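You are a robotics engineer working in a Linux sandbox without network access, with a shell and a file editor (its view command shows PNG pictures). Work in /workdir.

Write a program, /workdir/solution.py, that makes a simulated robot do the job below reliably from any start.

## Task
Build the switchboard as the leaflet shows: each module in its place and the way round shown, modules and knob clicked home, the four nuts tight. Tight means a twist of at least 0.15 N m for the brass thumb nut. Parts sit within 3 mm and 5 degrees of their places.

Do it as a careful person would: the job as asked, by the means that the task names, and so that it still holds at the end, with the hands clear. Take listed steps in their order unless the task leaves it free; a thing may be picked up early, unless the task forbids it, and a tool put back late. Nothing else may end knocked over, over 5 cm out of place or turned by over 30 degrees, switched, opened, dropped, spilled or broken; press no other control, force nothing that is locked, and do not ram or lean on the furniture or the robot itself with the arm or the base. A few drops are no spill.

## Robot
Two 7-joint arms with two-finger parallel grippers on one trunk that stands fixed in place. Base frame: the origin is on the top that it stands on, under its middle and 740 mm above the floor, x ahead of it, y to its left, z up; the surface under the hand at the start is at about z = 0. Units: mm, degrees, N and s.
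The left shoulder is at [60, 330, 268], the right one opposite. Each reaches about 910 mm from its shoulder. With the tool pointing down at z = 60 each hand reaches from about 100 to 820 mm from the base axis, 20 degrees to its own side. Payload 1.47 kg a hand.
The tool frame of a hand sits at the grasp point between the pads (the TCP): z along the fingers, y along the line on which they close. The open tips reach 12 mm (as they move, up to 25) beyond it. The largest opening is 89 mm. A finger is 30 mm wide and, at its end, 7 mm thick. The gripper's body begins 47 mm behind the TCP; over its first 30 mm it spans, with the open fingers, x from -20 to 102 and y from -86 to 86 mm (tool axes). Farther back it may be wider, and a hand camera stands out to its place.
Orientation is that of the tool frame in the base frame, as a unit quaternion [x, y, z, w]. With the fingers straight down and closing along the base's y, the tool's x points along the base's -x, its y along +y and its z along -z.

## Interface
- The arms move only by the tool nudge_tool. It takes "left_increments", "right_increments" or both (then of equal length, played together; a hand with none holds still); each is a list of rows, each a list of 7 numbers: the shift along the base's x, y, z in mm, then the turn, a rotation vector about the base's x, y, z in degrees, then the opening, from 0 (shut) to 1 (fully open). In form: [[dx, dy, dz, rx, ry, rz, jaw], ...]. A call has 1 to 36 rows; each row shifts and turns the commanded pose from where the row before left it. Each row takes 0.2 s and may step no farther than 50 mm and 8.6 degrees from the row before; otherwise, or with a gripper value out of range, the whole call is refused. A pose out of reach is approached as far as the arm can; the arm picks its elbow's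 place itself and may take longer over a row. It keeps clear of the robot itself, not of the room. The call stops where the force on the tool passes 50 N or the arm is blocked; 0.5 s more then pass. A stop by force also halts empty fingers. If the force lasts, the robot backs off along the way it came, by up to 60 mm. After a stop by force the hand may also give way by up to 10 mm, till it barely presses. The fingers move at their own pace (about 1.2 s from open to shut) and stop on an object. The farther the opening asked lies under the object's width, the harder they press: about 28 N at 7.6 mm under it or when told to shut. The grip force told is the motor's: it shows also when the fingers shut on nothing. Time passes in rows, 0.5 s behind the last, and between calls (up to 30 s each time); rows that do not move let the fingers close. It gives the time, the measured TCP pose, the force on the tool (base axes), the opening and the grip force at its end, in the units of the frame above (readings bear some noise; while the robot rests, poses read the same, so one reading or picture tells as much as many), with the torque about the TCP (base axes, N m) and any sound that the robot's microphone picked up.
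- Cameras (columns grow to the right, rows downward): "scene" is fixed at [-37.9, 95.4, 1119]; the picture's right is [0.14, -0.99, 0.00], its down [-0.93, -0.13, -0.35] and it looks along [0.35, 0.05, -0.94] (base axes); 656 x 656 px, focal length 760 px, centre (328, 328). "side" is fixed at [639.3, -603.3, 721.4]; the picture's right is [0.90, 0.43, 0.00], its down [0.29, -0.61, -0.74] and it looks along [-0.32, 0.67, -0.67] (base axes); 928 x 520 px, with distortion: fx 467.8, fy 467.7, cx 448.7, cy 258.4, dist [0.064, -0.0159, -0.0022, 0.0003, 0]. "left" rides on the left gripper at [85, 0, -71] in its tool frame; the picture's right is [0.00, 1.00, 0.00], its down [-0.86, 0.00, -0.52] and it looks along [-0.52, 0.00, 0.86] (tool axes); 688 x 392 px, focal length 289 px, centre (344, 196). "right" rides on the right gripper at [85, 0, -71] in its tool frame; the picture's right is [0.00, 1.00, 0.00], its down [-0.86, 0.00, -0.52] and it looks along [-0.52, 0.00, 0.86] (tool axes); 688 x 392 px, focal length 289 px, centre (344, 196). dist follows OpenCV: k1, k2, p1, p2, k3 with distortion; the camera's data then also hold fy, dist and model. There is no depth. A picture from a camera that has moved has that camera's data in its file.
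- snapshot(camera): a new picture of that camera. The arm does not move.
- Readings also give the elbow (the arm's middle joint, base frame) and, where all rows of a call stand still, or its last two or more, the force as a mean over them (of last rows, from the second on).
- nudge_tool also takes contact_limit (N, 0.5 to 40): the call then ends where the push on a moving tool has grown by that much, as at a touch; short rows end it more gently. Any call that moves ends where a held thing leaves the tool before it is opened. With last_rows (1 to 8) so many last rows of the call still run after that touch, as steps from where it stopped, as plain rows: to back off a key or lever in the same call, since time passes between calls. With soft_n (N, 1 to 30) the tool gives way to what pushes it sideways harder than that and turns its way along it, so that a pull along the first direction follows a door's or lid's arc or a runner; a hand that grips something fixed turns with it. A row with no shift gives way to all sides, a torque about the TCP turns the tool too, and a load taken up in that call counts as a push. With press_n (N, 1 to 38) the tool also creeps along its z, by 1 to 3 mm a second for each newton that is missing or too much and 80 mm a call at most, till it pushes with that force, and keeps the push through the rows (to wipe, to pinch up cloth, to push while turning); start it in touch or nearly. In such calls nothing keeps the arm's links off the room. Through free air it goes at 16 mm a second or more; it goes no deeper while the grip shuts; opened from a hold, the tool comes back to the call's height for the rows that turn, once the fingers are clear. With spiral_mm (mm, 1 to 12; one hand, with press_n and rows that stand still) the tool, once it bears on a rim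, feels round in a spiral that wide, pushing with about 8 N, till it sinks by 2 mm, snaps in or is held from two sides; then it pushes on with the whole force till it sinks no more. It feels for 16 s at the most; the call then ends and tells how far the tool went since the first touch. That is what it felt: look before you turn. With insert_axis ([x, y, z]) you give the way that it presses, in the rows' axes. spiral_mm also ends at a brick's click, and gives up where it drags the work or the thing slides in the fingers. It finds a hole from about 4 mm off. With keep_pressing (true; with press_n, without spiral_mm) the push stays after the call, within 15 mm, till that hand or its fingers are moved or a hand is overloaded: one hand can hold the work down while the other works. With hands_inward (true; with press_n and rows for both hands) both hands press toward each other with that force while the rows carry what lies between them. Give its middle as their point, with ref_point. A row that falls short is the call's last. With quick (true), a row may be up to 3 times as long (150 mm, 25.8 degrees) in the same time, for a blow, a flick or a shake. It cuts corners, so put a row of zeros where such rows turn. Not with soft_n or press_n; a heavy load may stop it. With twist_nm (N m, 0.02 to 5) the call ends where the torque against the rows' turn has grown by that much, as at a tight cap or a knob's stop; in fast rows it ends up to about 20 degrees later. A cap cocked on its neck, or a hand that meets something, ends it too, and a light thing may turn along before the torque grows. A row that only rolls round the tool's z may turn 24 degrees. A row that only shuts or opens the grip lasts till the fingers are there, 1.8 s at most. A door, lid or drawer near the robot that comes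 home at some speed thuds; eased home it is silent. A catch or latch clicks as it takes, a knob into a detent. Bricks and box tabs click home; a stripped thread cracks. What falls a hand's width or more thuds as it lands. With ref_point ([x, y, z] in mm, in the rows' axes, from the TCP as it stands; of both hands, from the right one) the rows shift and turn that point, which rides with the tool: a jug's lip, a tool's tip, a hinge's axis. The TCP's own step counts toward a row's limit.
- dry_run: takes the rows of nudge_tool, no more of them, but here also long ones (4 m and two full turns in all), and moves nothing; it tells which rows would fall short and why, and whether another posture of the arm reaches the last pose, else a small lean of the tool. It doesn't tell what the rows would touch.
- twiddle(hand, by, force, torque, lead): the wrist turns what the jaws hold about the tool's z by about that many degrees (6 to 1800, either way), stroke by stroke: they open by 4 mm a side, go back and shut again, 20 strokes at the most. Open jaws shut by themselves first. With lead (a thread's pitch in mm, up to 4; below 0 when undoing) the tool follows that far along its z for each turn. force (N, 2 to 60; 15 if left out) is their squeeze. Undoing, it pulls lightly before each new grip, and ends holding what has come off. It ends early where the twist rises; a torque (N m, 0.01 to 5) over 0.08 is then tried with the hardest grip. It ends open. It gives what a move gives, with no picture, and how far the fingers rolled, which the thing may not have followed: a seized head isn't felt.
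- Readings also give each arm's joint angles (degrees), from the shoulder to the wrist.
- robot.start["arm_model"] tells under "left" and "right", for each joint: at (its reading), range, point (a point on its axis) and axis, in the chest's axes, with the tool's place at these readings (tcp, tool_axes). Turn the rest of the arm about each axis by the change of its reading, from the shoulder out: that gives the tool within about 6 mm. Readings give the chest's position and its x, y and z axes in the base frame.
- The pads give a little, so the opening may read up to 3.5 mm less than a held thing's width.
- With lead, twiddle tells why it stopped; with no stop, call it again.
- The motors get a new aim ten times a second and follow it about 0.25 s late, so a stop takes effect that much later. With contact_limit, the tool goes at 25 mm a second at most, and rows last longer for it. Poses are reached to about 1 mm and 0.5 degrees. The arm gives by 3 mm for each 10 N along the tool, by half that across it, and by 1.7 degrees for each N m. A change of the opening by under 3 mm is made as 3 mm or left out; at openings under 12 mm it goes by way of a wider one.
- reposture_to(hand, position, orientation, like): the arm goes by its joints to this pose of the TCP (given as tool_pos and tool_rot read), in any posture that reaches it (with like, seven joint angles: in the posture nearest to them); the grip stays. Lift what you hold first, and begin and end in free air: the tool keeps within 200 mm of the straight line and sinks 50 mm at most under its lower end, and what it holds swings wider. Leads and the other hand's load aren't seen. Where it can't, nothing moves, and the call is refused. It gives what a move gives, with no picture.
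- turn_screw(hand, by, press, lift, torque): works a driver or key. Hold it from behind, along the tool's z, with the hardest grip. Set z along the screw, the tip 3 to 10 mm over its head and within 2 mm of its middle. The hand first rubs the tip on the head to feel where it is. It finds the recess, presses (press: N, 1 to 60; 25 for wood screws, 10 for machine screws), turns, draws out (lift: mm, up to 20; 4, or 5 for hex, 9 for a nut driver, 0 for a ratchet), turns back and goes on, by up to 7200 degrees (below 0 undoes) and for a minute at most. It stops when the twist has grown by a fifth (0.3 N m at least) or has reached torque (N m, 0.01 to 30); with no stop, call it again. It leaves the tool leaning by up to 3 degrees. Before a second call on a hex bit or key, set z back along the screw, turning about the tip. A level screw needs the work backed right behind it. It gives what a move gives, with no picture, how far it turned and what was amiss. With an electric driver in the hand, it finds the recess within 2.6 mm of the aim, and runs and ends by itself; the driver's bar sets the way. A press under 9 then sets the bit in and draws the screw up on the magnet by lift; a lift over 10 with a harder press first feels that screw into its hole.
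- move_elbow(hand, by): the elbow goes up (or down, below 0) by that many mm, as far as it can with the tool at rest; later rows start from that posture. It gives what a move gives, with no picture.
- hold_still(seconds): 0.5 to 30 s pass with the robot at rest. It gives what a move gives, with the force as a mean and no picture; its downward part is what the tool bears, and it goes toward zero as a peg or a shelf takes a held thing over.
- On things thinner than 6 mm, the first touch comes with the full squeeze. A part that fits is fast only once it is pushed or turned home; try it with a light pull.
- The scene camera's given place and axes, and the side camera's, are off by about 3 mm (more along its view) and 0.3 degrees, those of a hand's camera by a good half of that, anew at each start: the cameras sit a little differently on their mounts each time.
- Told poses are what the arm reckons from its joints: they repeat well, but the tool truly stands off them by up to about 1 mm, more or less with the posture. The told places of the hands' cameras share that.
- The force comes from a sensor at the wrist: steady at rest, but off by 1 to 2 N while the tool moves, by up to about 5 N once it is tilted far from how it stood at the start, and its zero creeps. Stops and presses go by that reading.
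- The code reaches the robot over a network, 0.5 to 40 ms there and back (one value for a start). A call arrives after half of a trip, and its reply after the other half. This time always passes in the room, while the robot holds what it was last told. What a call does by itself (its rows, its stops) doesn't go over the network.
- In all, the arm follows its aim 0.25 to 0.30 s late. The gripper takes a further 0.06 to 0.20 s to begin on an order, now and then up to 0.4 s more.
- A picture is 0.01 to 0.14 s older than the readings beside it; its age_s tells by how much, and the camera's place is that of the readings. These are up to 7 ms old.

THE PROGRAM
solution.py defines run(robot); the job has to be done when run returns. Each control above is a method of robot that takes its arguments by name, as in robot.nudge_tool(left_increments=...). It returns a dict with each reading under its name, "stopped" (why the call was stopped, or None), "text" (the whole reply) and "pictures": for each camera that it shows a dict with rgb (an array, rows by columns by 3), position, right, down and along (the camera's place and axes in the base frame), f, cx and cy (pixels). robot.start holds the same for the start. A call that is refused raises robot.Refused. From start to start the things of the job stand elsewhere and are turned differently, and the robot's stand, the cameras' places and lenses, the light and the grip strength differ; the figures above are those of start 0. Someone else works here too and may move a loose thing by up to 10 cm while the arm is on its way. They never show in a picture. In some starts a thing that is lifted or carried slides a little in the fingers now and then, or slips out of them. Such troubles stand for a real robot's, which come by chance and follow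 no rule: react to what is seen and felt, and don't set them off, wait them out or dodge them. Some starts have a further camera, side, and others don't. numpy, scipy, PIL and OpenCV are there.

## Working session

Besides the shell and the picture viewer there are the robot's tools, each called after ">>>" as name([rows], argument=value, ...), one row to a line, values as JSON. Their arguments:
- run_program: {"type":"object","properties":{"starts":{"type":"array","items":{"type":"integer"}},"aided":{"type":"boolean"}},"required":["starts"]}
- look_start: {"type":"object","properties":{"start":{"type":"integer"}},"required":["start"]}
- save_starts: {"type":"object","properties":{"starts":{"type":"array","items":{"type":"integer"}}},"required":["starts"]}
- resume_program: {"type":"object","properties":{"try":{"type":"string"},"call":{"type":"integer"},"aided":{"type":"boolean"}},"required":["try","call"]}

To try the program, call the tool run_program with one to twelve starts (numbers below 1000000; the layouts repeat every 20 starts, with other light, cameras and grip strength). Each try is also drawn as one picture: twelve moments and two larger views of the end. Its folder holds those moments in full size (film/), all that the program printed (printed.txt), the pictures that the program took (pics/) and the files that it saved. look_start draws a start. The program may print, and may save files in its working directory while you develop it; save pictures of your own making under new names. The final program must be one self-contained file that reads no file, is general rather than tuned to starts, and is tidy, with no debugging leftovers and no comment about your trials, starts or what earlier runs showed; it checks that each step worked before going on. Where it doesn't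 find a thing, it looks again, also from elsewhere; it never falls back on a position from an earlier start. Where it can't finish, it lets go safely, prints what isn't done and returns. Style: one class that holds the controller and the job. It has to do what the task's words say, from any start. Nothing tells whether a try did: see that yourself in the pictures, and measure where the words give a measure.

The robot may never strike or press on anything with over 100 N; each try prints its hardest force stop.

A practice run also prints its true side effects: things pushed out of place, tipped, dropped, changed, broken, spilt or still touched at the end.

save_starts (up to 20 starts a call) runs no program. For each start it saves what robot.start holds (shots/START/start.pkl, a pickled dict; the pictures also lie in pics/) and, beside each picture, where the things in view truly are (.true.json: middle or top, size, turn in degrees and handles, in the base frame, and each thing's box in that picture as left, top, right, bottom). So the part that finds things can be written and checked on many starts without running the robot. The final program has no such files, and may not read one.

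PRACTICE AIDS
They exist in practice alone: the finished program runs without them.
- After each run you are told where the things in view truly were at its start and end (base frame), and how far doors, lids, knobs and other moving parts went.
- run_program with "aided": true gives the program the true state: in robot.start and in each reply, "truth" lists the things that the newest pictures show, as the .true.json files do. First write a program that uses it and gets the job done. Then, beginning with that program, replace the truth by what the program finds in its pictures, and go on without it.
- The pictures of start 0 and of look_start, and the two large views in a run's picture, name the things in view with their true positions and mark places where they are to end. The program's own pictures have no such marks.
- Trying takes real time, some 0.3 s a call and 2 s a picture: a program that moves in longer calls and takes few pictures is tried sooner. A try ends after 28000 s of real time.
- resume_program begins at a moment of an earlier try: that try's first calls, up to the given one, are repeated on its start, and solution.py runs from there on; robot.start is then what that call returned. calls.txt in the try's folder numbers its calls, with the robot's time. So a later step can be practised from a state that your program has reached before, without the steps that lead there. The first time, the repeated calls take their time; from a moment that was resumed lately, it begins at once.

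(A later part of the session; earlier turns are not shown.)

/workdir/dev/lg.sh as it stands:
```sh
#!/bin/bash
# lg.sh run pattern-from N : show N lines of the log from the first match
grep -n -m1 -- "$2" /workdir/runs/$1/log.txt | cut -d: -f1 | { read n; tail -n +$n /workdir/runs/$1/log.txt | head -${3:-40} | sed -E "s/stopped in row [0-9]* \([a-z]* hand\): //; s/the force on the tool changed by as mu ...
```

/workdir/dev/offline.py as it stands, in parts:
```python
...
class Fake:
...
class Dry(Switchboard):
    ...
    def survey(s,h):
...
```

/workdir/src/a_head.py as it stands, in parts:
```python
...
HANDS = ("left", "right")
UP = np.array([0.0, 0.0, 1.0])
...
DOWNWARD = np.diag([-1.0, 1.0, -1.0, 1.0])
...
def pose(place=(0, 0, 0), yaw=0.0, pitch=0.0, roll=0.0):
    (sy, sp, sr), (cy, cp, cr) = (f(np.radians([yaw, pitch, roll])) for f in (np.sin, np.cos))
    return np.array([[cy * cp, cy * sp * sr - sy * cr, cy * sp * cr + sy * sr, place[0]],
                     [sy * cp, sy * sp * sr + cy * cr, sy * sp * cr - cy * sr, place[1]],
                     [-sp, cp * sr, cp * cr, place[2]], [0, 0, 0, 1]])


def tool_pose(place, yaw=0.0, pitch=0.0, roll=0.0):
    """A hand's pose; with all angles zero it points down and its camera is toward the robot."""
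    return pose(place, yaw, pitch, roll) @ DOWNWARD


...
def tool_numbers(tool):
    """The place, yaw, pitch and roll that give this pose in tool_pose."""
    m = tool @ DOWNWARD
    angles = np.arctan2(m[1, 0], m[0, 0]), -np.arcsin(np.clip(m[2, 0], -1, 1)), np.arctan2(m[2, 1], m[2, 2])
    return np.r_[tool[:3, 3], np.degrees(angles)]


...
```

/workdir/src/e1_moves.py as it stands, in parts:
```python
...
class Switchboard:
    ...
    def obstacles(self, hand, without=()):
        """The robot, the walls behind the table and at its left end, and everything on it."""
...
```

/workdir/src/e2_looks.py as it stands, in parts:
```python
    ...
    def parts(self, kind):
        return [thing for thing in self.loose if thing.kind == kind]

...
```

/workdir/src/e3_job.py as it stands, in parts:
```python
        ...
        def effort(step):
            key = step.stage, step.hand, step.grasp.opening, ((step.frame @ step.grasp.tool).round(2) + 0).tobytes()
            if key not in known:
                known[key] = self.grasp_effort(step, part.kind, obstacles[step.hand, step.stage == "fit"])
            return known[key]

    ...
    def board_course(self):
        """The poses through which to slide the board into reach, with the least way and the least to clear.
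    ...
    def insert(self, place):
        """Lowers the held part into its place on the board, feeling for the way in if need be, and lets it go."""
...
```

```bash
cd /workdir/dev; cat > /tmp/q.py <<'E'
import sys; sys.path.insert(0,'/workdir/dev')
from offline import *
for n in (3,19):
    d=Dry(Fake(n)); d.n=n; d.seed=0; d.out=[]; d.survey(None); d.board.frame=d.board_course()[-1]; d.board.kind=14
    c=d.parts('cover')[0]; d.loose=[t for t in d.loose if t.kind in('cover','nut')]; print(n,tool_numbers(c.frame@DOWNWARD).round(),'board',tool_numbers(d.board.frame@DOWNWARD).round())
    for hand in HANDS:
        ob=d.obstacles(hand,[c]); out=[]
        for x,lean,roll,flip in product((-29,-15,0,15,29),(0,-12,12,-22,22,-32,32),(0,),(0,180)):
            T=c.frame@pose((x,0,3),pitch=lean,roll=roll)@pose(UP*-6)@tool_pose(UP*24.8,flip); e=d.effort(hand,T,44,ob)
            if e<9: out.append((x,lean,flip,round(float(e),1)))
        print(' ',hand,out)
E
python3 /tmp/q.py; cd ..; dev/lg.sh 023_start3 'STEP 14 cover' 75 120 | grep -v "^    [0-9n]" | cut -c1-130 | head -48
```

```text
3 [ 221. -379.   14.  -90.   -0.    0.] board [267. -76.   0. 165.  -0.   0.]
  left []
  right [(0, 32, 0, 0.8), (0, 32, 180, 0.5), (15, 22, 0, 0.8), (15, 22, 180, 0.8), (15, 32, 0, 0.7), (15, 32, 180, 0.4), (29, 22, 0, 0.7), (29, 22, 180, 0.7), (29, 32, 0, 0.6), (29, 32, 180, 0.3)]
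19 [ 212. -389.   14.  -88.   -0.    0.] board [ 260. -106.    0.  153.   -0.    0.]
  left []
  right [(0, 32, 0, 0.8), (0, 32, 180, 0.5), (15, 22, 0, 0.8), (15, 22, 180, 0.7), (15, 32, 0, 0.7), (15, 32, 180, 0.4), (29, 22, 0, 0.8), (29, 22, 180, 0.6), (29, 32, 0, 0.6), (29, 32, 180, 0.3)]
STEP 14 cover after call 681 cpu 63
  move right cost 4.81 put from 220 -415 34 90 -22 0 to 271 -416 34 90 -22 0
  #682 878s repos l 306 373.5 450.5 -169.8 0.1 0.1 F 0.5 -0.3 0.2 w 0 g 22.8
  #683 880s r 210.4 -530.2 450.2 127 0.3 0 F -0.1 0 -0.9 w 43.5 g 0
  #684 882s repos r 220 -415.1 114.1 90.7 -22.1 0 F 0.1 0 -0.6 w 43.5 g 0.1
  #685 snapshot
    cover at 219.9 -378.8 14 90.5 0 0 q 0.93 m 0.97 from 195 err -1.1 0.2 -0.5 yaw -179.5 tilt 0
  #686 883s r 220 -414.5 74.3 90.7 -22.2 0 F -0.3 -0.2 -0.4 w 43.5 g 0.1
  #687 886s r 220 -414.7 35 90.7 -22.1 0 F -0.6 -0.3 -0.4 w 43.5 g 0.1 cl6
  #688 887s r 219.9 -414.7 35 90.7 -22.1 0 F -1.3 0.1 0.8 w 27.5 g 28
  #689 888s r 220.5 -415 115.1 90.6 -21.9 -0.2 F 0.8 -0.3 -2.2 w 27.5 g 27.6
  #690 889s repos r 271.7 -415.7 114.6 90.1 -22 0.1 F -0.4 -0.3 -1.8 w 27.5 g 28.1
  #691 snapshot
    grip 0 0 0 0 0 0 part z -25.8 0 32.3 err -0.5 3.3 13.8 yaw -178.8 tilt 29
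SETBACK RuntimeError("the cover doesn't sit in the fingers as it should")
  #692 890s repos r 220.2 -415.1 114.7 90.2 -22 0 F 0.2 0 -1.7 w 27.5 g 27.9
  #693 892s r 219.8 -414.5 64.6 90.6 -22.3 0.4 F -1.2 0.3 0.7 w 27.5 g 28.3
  #694 893s r 220.2 -415.4 61.9 90.6 -22.3 0.1 F -0.1 -0.1 -2.2 w 27.5 g 28.2 cl3 TOUCH
  #695 893s r 220.1 -415.3 61.9 90.6 -22.3 0.1 F -0.4 -0.2 -2.1 w 27.5 g 28.1
  #696 894s r 220.6 -415.4 61.8 90.7 -22.1 0 F -0.5 0 -0.3 w 43.5 g 0
  #697 896s r 219.7 -415 141.9 90.6 -22 -0.1 F -0.1 -0.6 -0.3 w 43.5 g 0.1
STEP 14 cover after call 697 cpu 64
  move right cost 4.71 put from 220 -415 34 90 -22 0 to 271 -416 34 90 -22 0
  #698 897s repos r 220.7 -414.8 114.6 90.6 -22.2 -0.1 F -0.2 0 -0.1 w 43.5 g 0.1
  #699 snapshot
    cover at 218.9 -379.1 14 91.8 0 0 q 0.93 m 0.97 from 194 err -1.1 0.9 -0.5 yaw 179.8 tilt 0
  #700 898s r 219.3 -415.1 74.5 91.7 -22.1 -0.1 F -0.4 -0.1 -0.6 w 43.5 g 0.1
  #701 900s r 220.1 -415.1 34.9 91.6 -22.1 -0.1 F 0 -0.2 -0.4 w 43.5 g 0 cl6
  #702 902s r 219.7 -414.8 34.7 91.7 -22.1 -0.1 F -0.4 0.1 -0.1 w 27.3 g 28
  #703 903s r 220 -415.4 114.4 91.7 -21.8 -0.1 F 0.8 -1 -2.5 w 27.5 g 27.3
  #704 904s repos r 271.5 -415.5 114.9 90.3 -22.1 0.2 F -0.5 0.3 -1.5 w 27.3 g 28
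  #705 snapshot
    grip 0 0 0 0 0 0 part z -25.8 0 32.3 err 0.2 3.5 13.1 yaw 179.4 tilt 31
SETBACK RuntimeError("the cover doesn't sit in the fingers as it should")
  #706 905s repos r 219.9 -415.1 114.3 91.5 -21.9 0.1 F -0.4 -0.3 -1.6 w 27.3 g 28
  #707 906s r 221 -416 66.8 91.7 -22.2 0.7 F 1.3 1.1 7.5 w 25.2 g 27.8
  #708 908s r 220.8 -415.6 44.7 91.7 -22.1 0.2 F -0.2 -0.5 -1.4 w 27.3 g 27.4 cl3 TOUCH
  #709 909s r 220.8 -415.7 44.8 91.8 -22.1 0.2 F -0.5 -0.6 -1.8 w 27.3 g 27.9
  #710 910s r 220 -414.6 45.1 91.8 -22.1 0.2 F -0.1 -0.2 -0.4 w 43.5 g 0.1
  #711 912s r 219.7 -414.9 125.8 91.7 -21.9 0.3 F -0.3 -0.1 -0.5 w 43.5 g 0.1
STEP 14 cover after call 711 cpu 64
  move right cost 4.70 put from 220 -415 34 92 -22 -0 to 271 -416 34 90 -22 0
  #712 913s r 219.9 -414.9 114.8 91.9 -21.8 -0.5 F -0.3 -0.2 -0.4 w 43.5 g 0
  #713 snapshot
    cover at 218.5 -379.2 14 90.3 0 0 q 0.94 m 0.96 from 195 err -1.5 0.8 -0.5 yaw -179.7 tilt 0
  #714 915s r 217.6 -414.9 74.8 90.3 -22 -0.5 F -0.2 -0.4 -0.3 w 43.5 g 0
  #715 917s r 217.7 -414.9 34.5 90.4 -21.9 -0.5 F -0.2 -0.3 -0.5 w 43.5 g 0.1 cl6
  #716 918s r 217.6 -414.9 34.6 90.4 -21.9 -0.5 F -0.9 0 0.6 w 27.5 g 27.7
```

```bash
cd /workdir; wc -l src/*.py; cat src/a_head.py src/e3_job.py
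```

```text
  158 src/a_head.py
  164 src/b1_shapes.py
  153 src/b2_edges.py
  202 src/b3_colours.py
  227 src/c_body.py
  198 src/e1_moves.py
  260 src/e2_looks.py
  452 src/e3_job.py
 1814 total
"""Builds the modular switchboard that the leaflet shows, with two arms and their hand cameras.

Lengths are mm, angles degrees, poses 4 x 4 matrices in the base frame. A part's own frame has its
origin under its middle, z out of its face and y toward the top of the leaflet's view from above.
"""
from contextlib import suppress
from functools import lru_cache
from heapq import heappop, heappush
from itertools import count, cycle, product
from types import SimpleNamespace as Record

import cv2
import numpy as np
from scipy.spatial import ConvexHull
from scipy.spatial.transform import Rotation

HANDS = ("left", "right")
UP = np.array([0.0, 0.0, 1.0])
FULL_OPENING = 89.0
DOWNWARD = np.diag([-1.0, 1.0, -1.0, 1.0])
CAMERA_PLACE = np.array([85.0, 0.0, -71.0])
CAMERA_LEAN = 31.07
HOVER = 80.0
ELBOW_ROOM = 45.0
LINK_RADIUS = 62.0
# The shifts and turns that are open to a thing which lies flat, and to one which lies anyhow.
FLAT, ANYHOW = np.array([1, 1, 0, 0, 0, 1]), np.ones(6)

BOX_TOP, GRID_TOP, COVER_TOP, STUD_TOP, STRIP_TOP = 40.0, 46.0, 51.0, 66.0, 14.0
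BODY_HEIGHT, CAP_TOP, KNOB_TOP, NUT_TOP = 18.0, 28.0, 16.0, 22.0
PLATE = (250.0, 170.0)
STUDS = ((-110, 68), (110, -68), (110, 68), (-110, -68))
WIDE = ("charger", "fan", "socket")
NARROW = ("lamp", "breaker", "rocker")
ROUND = ("knob", "nut")
PLATES = ("grid", "cover")
# The leaflet's steps 3 to 5: each module with the middle of its slot on the grid.
SLOTS = (("charger", 0, -37), ("fan", 0, 37), ("socket", -45, -37), ("socket", 45, -37),
         ("lamp", -56.25, 37), ("breaker", -78.75, 37),
         ("rocker", -33.75, 37), ("rocker", 33.75, 37), ("rocker", 56.25, 37),
         ("rocker", 78.75, 37), ("rocker", -78.75, -37), ("rocker", 78.75, -37))
# The leaflet's steps 2 to 8: each part with its place on the box.
STEPS = (("grid", 0, 0, BOX_TOP), *((*slot, GRID_TOP - BODY_HEIGHT) for slot in SLOTS),
         ("knob", 0, 37, GRID_TOP - BODY_HEIGHT + CAP_TOP), ("cover", 0, 0, GRID_TOP),
         *(("nut", *stud, COVER_TOP) for stud in STUDS))
# For each kind: how far above its seat the hand lowers it, from where on it is surely on its way in,
# the most force for that, and how far the fingers then open.
INSERTION = {"grid": (-2, 2.5, 12, 46), "cover": (14, 16, 8, 36), "knob": (1, 8, 19, 35), "nut": (2, 9, 4, 31),
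             **dict.fromkeys(WIDE + NARROW, (6.5, 14.5, 14, 54))}
STOCK = {"charger": 1, "fan": 1, "socket": 2, "lamp": 1, "breaker": 1, "rocker": 6, "knob": 1, "nut": 4}

# How each material differs from the green mat around it, as the mean and the spread of three
# logarithms: red against blue, green against both, and brightness.
COLOURS = {"black": ((0.06, -0.12, -0.9), (0.08, 0.07, 0.5)), "white": ((0.11, -0.15, 0.6), (0.045, 0.04, 0.4)),
           "grey": ((0.0, -0.15, 0.1), (0.04, 0.04, 0.35)), "blue": ((-0.52, -0.13, 0.05), (0.13, 0.05, 0.45)),
           "red": ((1.0, -0.44, -0.4), (0.38, 0.15, 0.5)), "orange": ((1.3, -0.05, -0.3), (0.35, 0.1, 0.5)),
           "brass": ((1.2, 0.15, 0.0), (0.35, 0.15, 0.7)), "wood": ((0.6, -0.16, -0.35), (0.18, 0.07, 0.55)),
           "beige": ((0.34, -0.1, 0.7), (0.07, 0.04, 0.3))}
MATERIALS = tuple(COLOURS)


# ---------------------------------------------------------------- poses

def pose(place=(0, 0, 0), yaw=0.0, pitch=0.0, roll=0.0):
    (sy, sp, sr), (cy, cp, cr) = (f(np.radians([yaw, pitch, roll])) for f in (np.sin, np.cos))
    return np.array([[cy * cp, cy * sp * sr - sy * cr, cy * sp * cr + sy * sr, place[0]],
                     [sy * cp, sy * sp * sr + cy * cr, sy * sp * cr - cy * sr, place[1]],
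                     [-sp, cp * sr, cp * cr, place[2]], [0, 0, 0, 1]])


def tool_pose(place, yaw=0.0, pitch=0.0, roll=0.0):
    """A hand's pose; with all angles zero it points down and its camera is toward the robot."""
    return pose(place, yaw, pitch, roll) @ DOWNWARD


def camera_at(place, yaw, lean=0.0):
    """A hand's pose in which its camera is at a place and looks down, or by lean more toward the fingers."""
    tool = tool_pose((0, 0, 0), yaw, CAMERA_LEAN - lean)
    return shifted(tool, place - apply(tool, CAMERA_PLACE))


def tool_numbers(tool):
    """The place, yaw, pitch and roll that give this pose in tool_pose."""
    m = tool @ DOWNWARD
    angles = np.arctan2(m[1, 0], m[0, 0]), -np.arcsin(np.clip(m[2, 0], -1, 1)), np.arctan2(m[2, 1], m[2, 2])
    return np.r_[tool[:3, 3], np.degrees(angles)]


def inverse(frame):
    result = np.eye(4)
    result[:3, :3] = frame[:3, :3].T
    result[:3, 3] = -frame[:3, :3].T @ frame[:3, 3]
    return result


def apply(frame, points):
    return np.asarray(points, float) @ frame[:3, :3].T + frame[:3, 3]


def shifted(frame, by):
    result = frame.copy()
    result[:3, 3] += by
    return result


def turned(frame, angle, about):
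    """The pose turned about the upright through a point."""
    return pose(about, angle) @ shifted(frame, -np.asarray(about))


def upright(frame):
    """The pose of a thing that stands on the table, nearest to this one."""
    return pose(frame[:3, 3] * (1, 1, 0), heading(frame[:, 0]))


def small_move(step):
    """The pose made of a shift and a rotation vector."""
    result = pose(step[:3])
    result[:3, :3] = Rotation.from_rotvec(step[3:], degrees=True).as_matrix()
    return result


def stepped(frames, steps, middle):
    """Each of the poses after each of the steps: a shift, and a rotation vector about the thing's middle."""
    result = np.repeat(frames[:, None], len(steps), 1)
    result[..., :3, :3] = Rotation.from_rotvec(steps[:, 3:], degrees=True).as_matrix() @ result[..., :3, :3]
    result[..., :3, 3] += steps[:, :3] + (frames[:, None, :3, :3] - result[..., :3, :3]) @ middle
    return result


def difference(start, end):
    """The shift and rotation vector, in the base's axes, that lead from one pose to another."""
    turn = Rotation.from_matrix(end[:3, :3] @ start[:3, :3].T).as_rotvec(degrees=True)
    return np.r_[end[:3, 3] - start[:3, 3], turn]


def lattice(reach, spacing):
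    """Level offsets in a square pattern, out to this distance."""
    steps = np.arange(-reach, reach + 1, spacing)
    offsets = np.array(list(product(steps, steps, [0.0])))
    return offsets[norm(offsets) < 1.2 * reach]


def heading(vector):
    return np.degrees(np.arctan2(vector[1], vector[0]))


def wrap(angle):
    return (angle + 180) % 360 - 180


def norm(vectors):
    return np.linalg.norm(vectors, axis=-1)


def unit(vectors):
    return vectors / (norm(vectors)[..., None] + 1e-12)


    # ------------------------------------------------------------ planning

    def resting_places(self, part, reserved):
        """For each way that a part can rest, the poses in which it can be set down, each with its extra cost."""
        obstacles = self.obstacles(self.hand, [part]) + [footprint(frame) for frame in reserved]
        if part.kind in PLATES:
            frames = [nearest_like("cover", stand, part.frame) @ pose((x, y, 0)) for stand in self.stands
                      for x in (-30, 0, 30) for y in (-50, 0, 50) if norm(stand[:3, 3] - part.frame[:3, 3]) < 100]
            return [(pose(), [(frame, 0) for frame in frames if clearance(rim(frame, 30), obstacles) > 10])]
        spots = np.array(list(product(range(180, 660, 20), np.arange(*self.table[:, 1], 20)[4:-3], [0])))
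        spots = np.vstack([centre(part) * (1, 1, 0), spots])
        room = np.min([distance(solid, spots + UP * 12) for solid in obstacles], axis=0)
        detour = norm(spots - centre(part)) + norm(spots - centre(self.board))
        costs, chosen = (detour - detour.min()) / 1200 + (80 - room).clip(0) / 150, []
        for i in np.argsort(costs):
            if room[i] > ELBOW_ROOM and len(chosen) < 24 and all(norm(spots[i] - spots[j]) > 55 for j in chosen):
                chosen.append(i)
        return [(rest, [option for frames in placed(rest, spots[chosen], range(0, 360, 30)) for option in zip(frames, costs[chosen])])
                for rest in rests_of(part.kind) if chosen]

    def grasp_effort(self, step, kind, obstacles):
        """How hard it is to have the hand at a step's place, with the part held as the step has it."""
        tool = step.frame @ step.grasp.tool
        raised = off_the_table(tool, step.grasp.width)
        slack = 5 if kind in PLATES else 12 if step.stage == "put" and step.frame[2, 2] < 0.9 else 0.5
        if raised[2, 3] - tool[2, 3] > slack:
            return np.inf
        effort = self.effort(step.hand, raised, step.grasp.opening, obstacles) + abs(tool[2, 1])
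        if kind == "nut" and step.stage == "fit" and effort < np.inf:
            effort += 150 / (self.free_roll(step.hand, tool, obstacles) + 1e-9) - 1
        return effort

    def steps_after(self, step, kind, goals, places):
        """The steps that can follow one, each with its extra cost and the least number of moves still left."""
        if step.stage == "put":
            for hand, grasp in product(HANDS, grasps_of(kind)):
                if is_workable(step.frame @ grasp.tool):
                    left = 1 if grasp.fits else 2 + int(grasp.tool[2, 2] > -0.45) + int(grasp.tool[2, 2] > 0.9)
                    yield Record(stage="pick", hand=hand, grasp=grasp, frame=step.frame), grasp.cost + 0.1 * (hand != step.hand), left
            return
        for goal in goals if step.grasp.fits else ():
            yield Record(stage="fit", hand=step.hand, grasp=step.grasp, frame=goal), 1, 0
        for rest, options in places:
            extra, left = 1 + 0.2 * (not is_usual(kind, rest)), 1 + int(rest[2, 2] < 0.9) + int(rest[2, 2] < -0.5)
            for frame, detour in options if is_workable(rest @ step.grasp.tool) else ():
                yield Record(stage="put", hand=step.hand, grasp=step.grasp, frame=frame), extra + detour, left

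    def plan(self, part, seat, reserved=()):
        """The first of the easiest moves that take a part to its seat, or None.

        The search goes best first over picks and puts, and works out a step's effort only when its turn comes.
        With reserved, the poses that the board is to go through, the first move puts the part out of their way.
        """
        turns = (0, 180) if part.kind == "grid" else like_turns(part.kind)
        goals = [[self.board.frame, *reserved][-1] @ seat @ pose(yaw=turn) for turn in turns]
        obstacles = {(hand, last): self.obstacles(hand, [part, self.board] if last else [part])
                     for hand, last in product(HANDS, (False, True))}
        places, order, reached, known = self.resting_places(part, reserved), count(), set(), {}

        def effort(step):
            key = step.stage, step.hand, step.grasp.opening, ((step.frame @ step.grasp.tool).round(2) + 0).tobytes()
            if key not in known:
                known[key] = self.grasp_effort(step, part.kind, obstacles[step.hand, step.stage == "fit"])
            return known[key]

        easiest = min(effort(Record(stage="fit", hand=hand, grasp=grasp, frame=goal))
                      for hand, grasp, goal in product(HANDS, grasps_of(part.kind), goals) if grasp.fits)
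        queue = [(0, -1, Record(stage="put", hand=self.hand, frame=part.frame, cost=0, weighed=True, first=None))]
        while queue and easiest < np.inf and len(known) < 8000:
            rank, _, step = heappop(queue)
            state = (step.hand, id(step.grasp), not step.first) if step.stage == "pick" else (step.stage, step.frame.tobytes(), not reached)
            if state in reached:
                continue
            if not step.weighed:
                step.cost, step.weighed = step.cost + effort(step), True
                if step.cost < np.inf:
                    heappush(queue, (rank + effort(step) - 0.2, next(order), step))
                continue
            if step.stage == "fit":
                return Record(part=part, whole_cost=step.cost, **vars(step.first or step))
            for new, extra, left in self.steps_after(step, part.kind, goals if step.first or not reserved else [], places):
                new.cost, new.weighed = step.cost + extra, False
                new.first = step.first or (step if reached and step.stage == "put" else None)
                heappush(queue, (new.cost + (1.3 * left + easiest if left else 0) + 0.2, next(order), new))
            reached.add(state)
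        return None

    def free_roll(self, hand, tool, obstacles):
        """How far the hand can roll clockwise from this pose, up to one stroke."""
        arm, joints = self.arms[hand], posture(self.arms[hand], tool)
        for angle in range(15, 151, 15):
            rolled = joints + np.eye(7)[6] * arm.sense * angle
            if strain(arm, rolled) == np.inf or self.room(hand, rolled, 35, obstacles) < 0:
                return angle - 15
        return 150

    def next_move(self, kind, seat):
        """The move to make with a part of this kind, if any: a fallen one comes first, then the easiest to fit."""
        parts, moves, goal = self.seek(kind), [], (self.board.frame @ seat)[:3, 3]
        parts.sort(key=lambda part: (part is not self.fallen, part.frame[2, 2] < 0.9, norm(centre(part) - goal)))
        for part in parts:
            if move := self.plan(part, seat):
                if part is self.fallen or move.whole_cost < (1.8 if part.frame[2, 2] > 0.9 else 2.8):
                    return move
                moves.append(move)
        return min(moves, key=lambda move: move.whole_cost, default=None)

    def pinches(self, part):
        """Ways to get a part between the fingers from all sides, whether or not its faces suit them; easiest first."""
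        points, options = apply(part.frame, shape_of(part.kind).corners) - centre(part), []
        for hand in HANDS:
            obstacles = self.obstacles(hand, [part])
            for yaw, lean, aside in product(range(0, 360, 15), (0, -15, -30, 30), (0, -12, 12)):
                tips = tool_pose(centre(part) - UP * 4, yaw, lean)
                across = points @ tips[:3, 1]
                opening = round(np.ptp(across)) + 8
                tool = off_the_table(tips @ pose((aside, across.min() + np.ptp(across) / 2, -tip_reach(opening))), opening)
                cost = self.effort(hand, tool, opening, obstacles) + abs(aside) / 20 + abs(lean) / 40 + opening / 100
                options.append(Record(hand=hand, tool=tool, opening=opening, cost=cost))
        return sorted((pinch for pinch in options if pinch.cost < np.inf), key=lambda pinch: pinch.cost)

    def way_out(self, part):
        """A pinch, and the level shift with it that takes a hemmed-in part farthest into the open."""
        points, feet = apply(part.frame, shape_of(part.kind).faces[:150, :3]), np.array([arm.foot for arm in self.arms.values()])
        for pinch in self.pinches(part)[:12] if part.kind in STOCK else ():
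< truncated lines 295-331 >
...teps[:, 5]) / 30) + norm(steps) / 200
        courses = np.stack([stepped(self.board.frame[None], steps * share, np.zeros(3))[0] for share in (1 / 3, 2 / 3, 1)], 1)
        best, least = None, np.inf
        for cost, course in ((costs[i], courses[i]) for i in np.argsort(costs)):
            if cost < least and self.spare_reach(course[-1]) > 0:
                cost += sum(1 if part.frame[2, 2] > 0.9 else 0.3 for part in self.in_the_way(course))
                if cost < least and min(clearance(rim(frame, 15), fixed) for frame in course) > 8:
                    best, least = list(course), cost
        return best

    def slide_board(self, course):
        """Sets one part out of the board's way or, if there is none, slides the board along its course."""
        for part in self.in_the_way(course):
            if move := self.plan(part, next(pose(place) for kind, *place in STEPS if kind == part.kind), course):
                self.pick(move)
                return self.set_down(move.frame)
        if self.in_the_way(course):
            raise RuntimeError("there is no way to make room for the board")
        options = []
        for hand, grasp in product(HANDS, grasps_of(self.board.kind)):
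            tools, obstacles = [frame @ grasp.tool for frame in (self.board.frame, *course)], self.obstacles(hand, [self.board])
            cost = max(self.effort(hand, tool, grasp.opening, obstacles) for tool in tools) + grasp.cost + 0.1 * (hand != self.hand)
            if cost < np.inf and np.ptp([posture(self.arms[hand], tool)[6] for tool in tools]) < 120:
                options.append(Record(part=self.board, hand=hand, grasp=grasp, cost=cost))
        if not options:
            raise RuntimeError("there is no way to slide the board")
        move = min(options, key=lambda option: option.cost)
        grip = self.take_hold(move)
        for frame in course:
            if self.nudge(frame @ inverse(grip), stride=6, contact_limit=14):
                break
        self.board.frame = upright(self.tool() @ grip)
        self.let_go(move.grasp.opening)
        self.rise(HOVER)
        self.confirms(self.board)

    # ------------------------------------------------------------ taking, carrying and setting down

    def take_hold(self, move):
        """Looks at a thing from above and grips it, if it still lies as the move has it; returns its pose in the hand."""
        part, grasp, kind, planned = move.part, move.grasp, move.part.kind, move.part.frame
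        name = "board" if part is self.board else kind
        self.use(move.hand)
        self.failures.append((self.hand, planned @ grasp.tool))
        if self.arm.opening != grasp.opening:
            self.set_fingers(grasp.opening)
        self.travel(shifted(planned @ grasp.tool, UP * HOVER))
        if not self.confirms(part):
            self.forget(part)
            raise RuntimeError(f"the {name} wasn't seen where it lay")
        frame = nearest_like(kind, part.frame, planned)
        if part.kind != kind or norm(difference(planned, frame)) > 10:
            self.failures.pop()
            raise RuntimeError(f"the {name} lies otherwise than it seemed")
        tool = off_the_table(frame @ grasp.tool, grasp.width)
        joints = posture(self.arm, tool)
        if joints is None or self.room(self.hand, joints, grasp.opening, self.obstacles(self.hand, [part])) < -1.5:
            raise RuntimeError(f"there is no room to take the {name}")
        self.nudge(shifted(tool, UP * 40))
        if self.nudge(tool, stride=5, contact_limit=6):
            raise RuntimeError(f"the fingers met something at the {name}")
        self.set_fingers(0)
        if abs(self.reading("width") - grasp.width) > 2.5:
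            self.set_fingers(grasp.opening)
            raise RuntimeError(f"the fingers didn't close on the {name}")
        self.failures.pop()
        return inverse(tool) @ frame

    def pick(self, move):
        grip = self.take_hold(move)
        self.held = Record(kind=move.part.kind, grasp=move.grasp, grip=grip, origin=self.arm.aim @ grip)
        self.forget(move.part)
        self.rise(HOVER)

    def drag_out(self, part):
        """Draws a part that no grasp can take to where there is more room."""
        pinch, shift = self.way_out(part)
        self.use(pinch.hand)
        self.failures.append((self.hand, pinch.tool))
        self.set_fingers(pinch.opening)
        self.travel(shifted(pinch.tool, UP * HOVER))
        place = centre(part)
        if self.confirms(part) and norm(centre(part) - place) < 4 and not self.nudge(pinch.tool, stride=5, contact_limit=6):
            self.set_fingers(0)
            self.nudge(shifted(pinch.tool, shift + UP * 2), stride=5, contact_limit=6)
            self.let_go(pinch.opening)
            self.rise(HOVER)
            place += shift
        self.forget(part)
        self.lost_at = place

    def carry_over(self, place, on_board):
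        """Brings the held thing above a place on the table or the board; returns the tool's pose down there."""
        def goal():
            return (self.board.frame @ place if on_board else place) @ inverse(self.held.grip)

        height = HOVER + 10 * (self.held.kind in PLATES) - place[2, 3] if on_board else HOVER
        for _ in range(4):
            self.travel(shifted(goal(), UP * height))
            if not on_board:
                self.look()
            elif not self.confirms(self.board):
                raise RuntimeError("the board wasn't seen where it stood")
            if norm(difference(self.arm.aim, shifted(goal(), UP * height))) < 8:
                self.nudge(shifted(goal(), UP * height))
                self.tare = np.array(self.reading("contact_force"))
                return goal()
        raise RuntimeError(f"the {self.held.kind} didn't come to rest over its place")

    def set_down(self, frame):
        held, tool = self.held, self.carry_over(frame, False)
        if clearance(apply(frame, shape_of(held.kind).corners), [bounding_block(t.kind, t.frame) for t in self.loose]) < 2:
            raise RuntimeError(f"the place for the {held.kind} is taken")
        self.release_at(tool, frame)

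    def release_at(self, tool, frame):
        held = self.held
        self.nudge(shifted(off_the_table(tool, held.grasp.width), UP * 30), contact_limit=8)
        self.nudge(off_the_table(shifted(tool, UP * -2), held.grasp.width), stride=4, contact_limit=3)
        self.let_go(held.grasp.opening)
        self.loose.append(Record(kind=held.kind, frame=frame, quality=0.5, seen_from=HOVER))
        self.rise(HOVER)

    def get_clear(self):
        """Lifts the hand over everything; what it still holds goes back where it came from, or else straight down."""
        if self.tool()[2, 3] < 105:
            self.nudge(shifted(self.tool(), UP * (135 - self.tool()[2, 3])))
        if self.held:
            with suppress(RuntimeError, self.robot.Refused):
                self.travel(shifted(self.held.origin @ inverse(self.held.grip), UP * HOVER))
        if self.held:
            frame = self.tool() @ self.held.grip
            drop = UP * (self.held.origin[2, 3] - frame[2, 3])
            self.release_at(shifted(self.tool(), drop), shifted(frame, drop))

    # ------------------------------------------------------------ fitting the parts

    def height_over(self, goal):
        return self.tool()[2, 3] - goal[2, 3]

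    def bear_down(self, goal, above, most):
        """Pushes down in small steps, until low enough, a snap or this force.

        The hand gives way sideways, and draws in toward its arm's foot as the arm bends outward under the load.
        """
        inward = unit((self.arm.foot - goal[:3, 3])[:2])
        for _ in range(45):
            push = self.force()
            if self.snapped or push[2] > most or self.height_over(goal) < above:
                break
            down = 2 if 8 < push[2] < 30 else 1.2
            aside = (0.11 * push[:2]).clip(-1.2, 1.2) + 0.2 * down * inward * (push[2] > 5)
            self.nudge(shifted(self.arm.aim, [*aside, -down]))

    def insert(self, place):
        """Lowers the held part into its place on the board, feeling for the way in if need be, and lets it go."""
        kind, goal = self.held.kind, self.carry_over(place, True)
        above, engaged, most, opening = INSERTION[kind]
        touched = self.nudge(shifted(goal, UP * above), stride=4, contact_limit=6 if kind in PLATES else 3.5)
        self.follow_board()
        if touched:
            self.bear_down(goal, above + 0.7, most)
        if self.height_over(goal) > engaged:
            self.nudge(self.tool())
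            self.rows(np.zeros(6), 5, press_n=max(most, 9), spiral_mm=3, insert_axis=[0, 0, -1])
            self.arm.aim = self.tool()
            self.follow_board()
        if self.height_over(goal) > engaged:
            raise RuntimeError(f"the {kind} didn't go into its place")
        self.lost_at = goal[:3, 3]
        self.let_go(opening)

    def reach_for(self, kind, place):
        """Brings a hand over a part that sits in its place, and round it if it is a nut."""
        frame = self.board.frame @ place
        steps = [Record(stage="fit", hand=hand, grasp=grasp, frame=frame)
                 for hand, grasp in product(HANDS, grasps_of(kind)) if grasp.fits]
        step = min(steps, key=lambda step: self.grasp_effort(step, kind, self.obstacles(step.hand, [self.board])))
        self.use(step.hand)
        self.set_fingers(step.grasp.opening)
        self.travel(shifted(frame @ step.grasp.tool, UP * 50))
        if kind == "nut":
            self.nudge(shifted(frame @ step.grasp.tool, UP * 4), stride=4, contact_limit=4)

    def touch(self, point, opening):
        """Lifts the fingers off a part and feels down onto a point of it; returns the tool's pose if it is home."""
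        self.rise(24)
        self.set_fingers(opening)
        home = tool_pose(point + UP * tip_reach(opening), tool_numbers(self.arm.aim)[3])
        self.nudge(shifted(home, UP * 19))
        self.tare = np.array(self.reading("contact_force"))
        if not self.nudge(shifted(home, UP * -5), stride=4, contact_limit=3) or self.height_over(home) > 16:
            raise RuntimeError("the part isn't felt in its place")
        return home

    def click_home(self, kind, seat):
        """Presses a module or the knob home with the fingertips, astride what stands out of its face."""
        top = {"knob": KNOB_TOP, "rocker": 30.5}.get(kind, CAP_TOP)
        beside = [x - seat[0, 3] for other, x, y, _ in STEPS[:self.board.kind] if other in NARROW and y == seat[1, 3]]
        aside = -4 * sum(np.sign(gap) for gap in beside if abs(gap) < 25)
        for along in (0, 3, -3):
            home = self.touch(apply(self.board.frame @ seat, (aside, along, top)), {"fan": 20, "lamp": 22, "breaker": 33}.get(kind, 0))
            unloaded = self.arm.aim
            self.bear_down(home, -3, 41)
            height = self.height_over(home)
            self.nudge(unloaded)
            if self.snapped and height < 2:
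                return True
        return False

    def lay_flat(self, kind, seat):
        """Feels whether a plate has slid all the way down its studs, and helps it if it hasn't."""
        for _ in range(3):
            home = self.touch(apply(self.board.frame, (0, 0, GRID_TOP if kind == "grid" else COVER_TOP)), 0)
            if self.height_over(home) < 1.8:
                return True
            self.rows(np.zeros(6), 5, press_n=12, spiral_mm=2)
            self.arm.aim = self.tool()
        return False

    def screw_down(self, kind, seat):
        """Turns the nut between the fingers until it is tight, and feels whether it is down on the cover."""
        start = self.arm.aim
        stroke = max(30, self.free_roll(self.hand, start, self.obstacles(self.hand, [self.board])))
        for _ in range(3300 // stroke):
            tight = "rose to the torque" in self.command("twiddle", hand=self.hand, by=stroke, lead=0.8, torque=0.2)
            self.arm.aim, self.arm.opening = self.tool(), 31
            if tight:
                self.set_fingers(36)
                return self.height_over(self.touch(apply(self.board.frame @ seat, UP * NUT_TOP), 0)) < 2
            back = wrap(tool_numbers(start)[3] - tool_numbers(self.arm.aim)[3])
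            self.rows([0, 0, 0, *(self.arm.aim[:3, 2] * -back)], int(abs(back) / 22) + 1)
            self.arm.aim = self.tool()
        return False

    # ------------------------------------------------------------ the job

    def do_step(self, kind, seat):
        """Makes one move toward fitting a part of this kind, and says whether it is fitted."""
        if self.board.seen_from == np.inf:
            return self.find_board()
        if (place := self.dropped_in(kind, seat)) is not None:
            self.reach_for(kind, place)
        elif course := self.board_course():
            return self.slide_board(course)
        elif not (move := self.next_move(kind, seat)):
            return self.drag_out(self.parts(kind)[0])
        else:
            place = pose(seat[:3, 3], round(heading((inverse(self.board.frame) @ move.frame)[:, 0]) / 30) * 30)
            self.pick(move)
            if move.stage == "put":
                return self.set_down(move.frame)
            self.insert(place)
        if not (self.lay_flat if kind in PLATES else self.screw_down if kind == "nut" else self.click_home)(kind, seat):
            self.doubts += 1
            if self.doubts < 3:
                raise RuntimeError(f"the {kind} didn't go home")
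            self.faults.append(f"a {kind} isn't home")
        if kind == "grid":
            self.board.frame = self.board.frame @ shifted(place, -place[:3, 3])
        self.board.kind, self.snapped, self.doubts = self.board.kind + 1, False, 0
        return True

    def persist(self, action, *arguments):
        """Repeats an action, each time with the hand free and clear, until it says that it is done."""
        self.failures = []
        for _ in range(24):
            try:
                self.get_clear()
                if action(*arguments):
                    return True
            except (RuntimeError, self.robot.Refused) as setback:
                print(f"Trying again: {setback}.")
        return False

    def build(self):
        if not self.persist(self.survey, cycle((300, 350, 270))):
            self.faults.append("the box and the plates weren't found, so nothing is fitted")
        for kind, *place in STEPS if not self.faults else ():
            if not self.persist(self.do_step, kind, pose(place)):
                self.faults.append(f"the {kind} and the parts after it aren't fitted")
                break
        for finish in (self.get_clear, self.park):
            with suppress(RuntimeError, self.robot.Refused):
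                finish()
        print("Not done: " + "; ".join(self.faults) + "." if self.faults else "The switchboard is built.")


def run(robot):
    Switchboard(robot).build()
```

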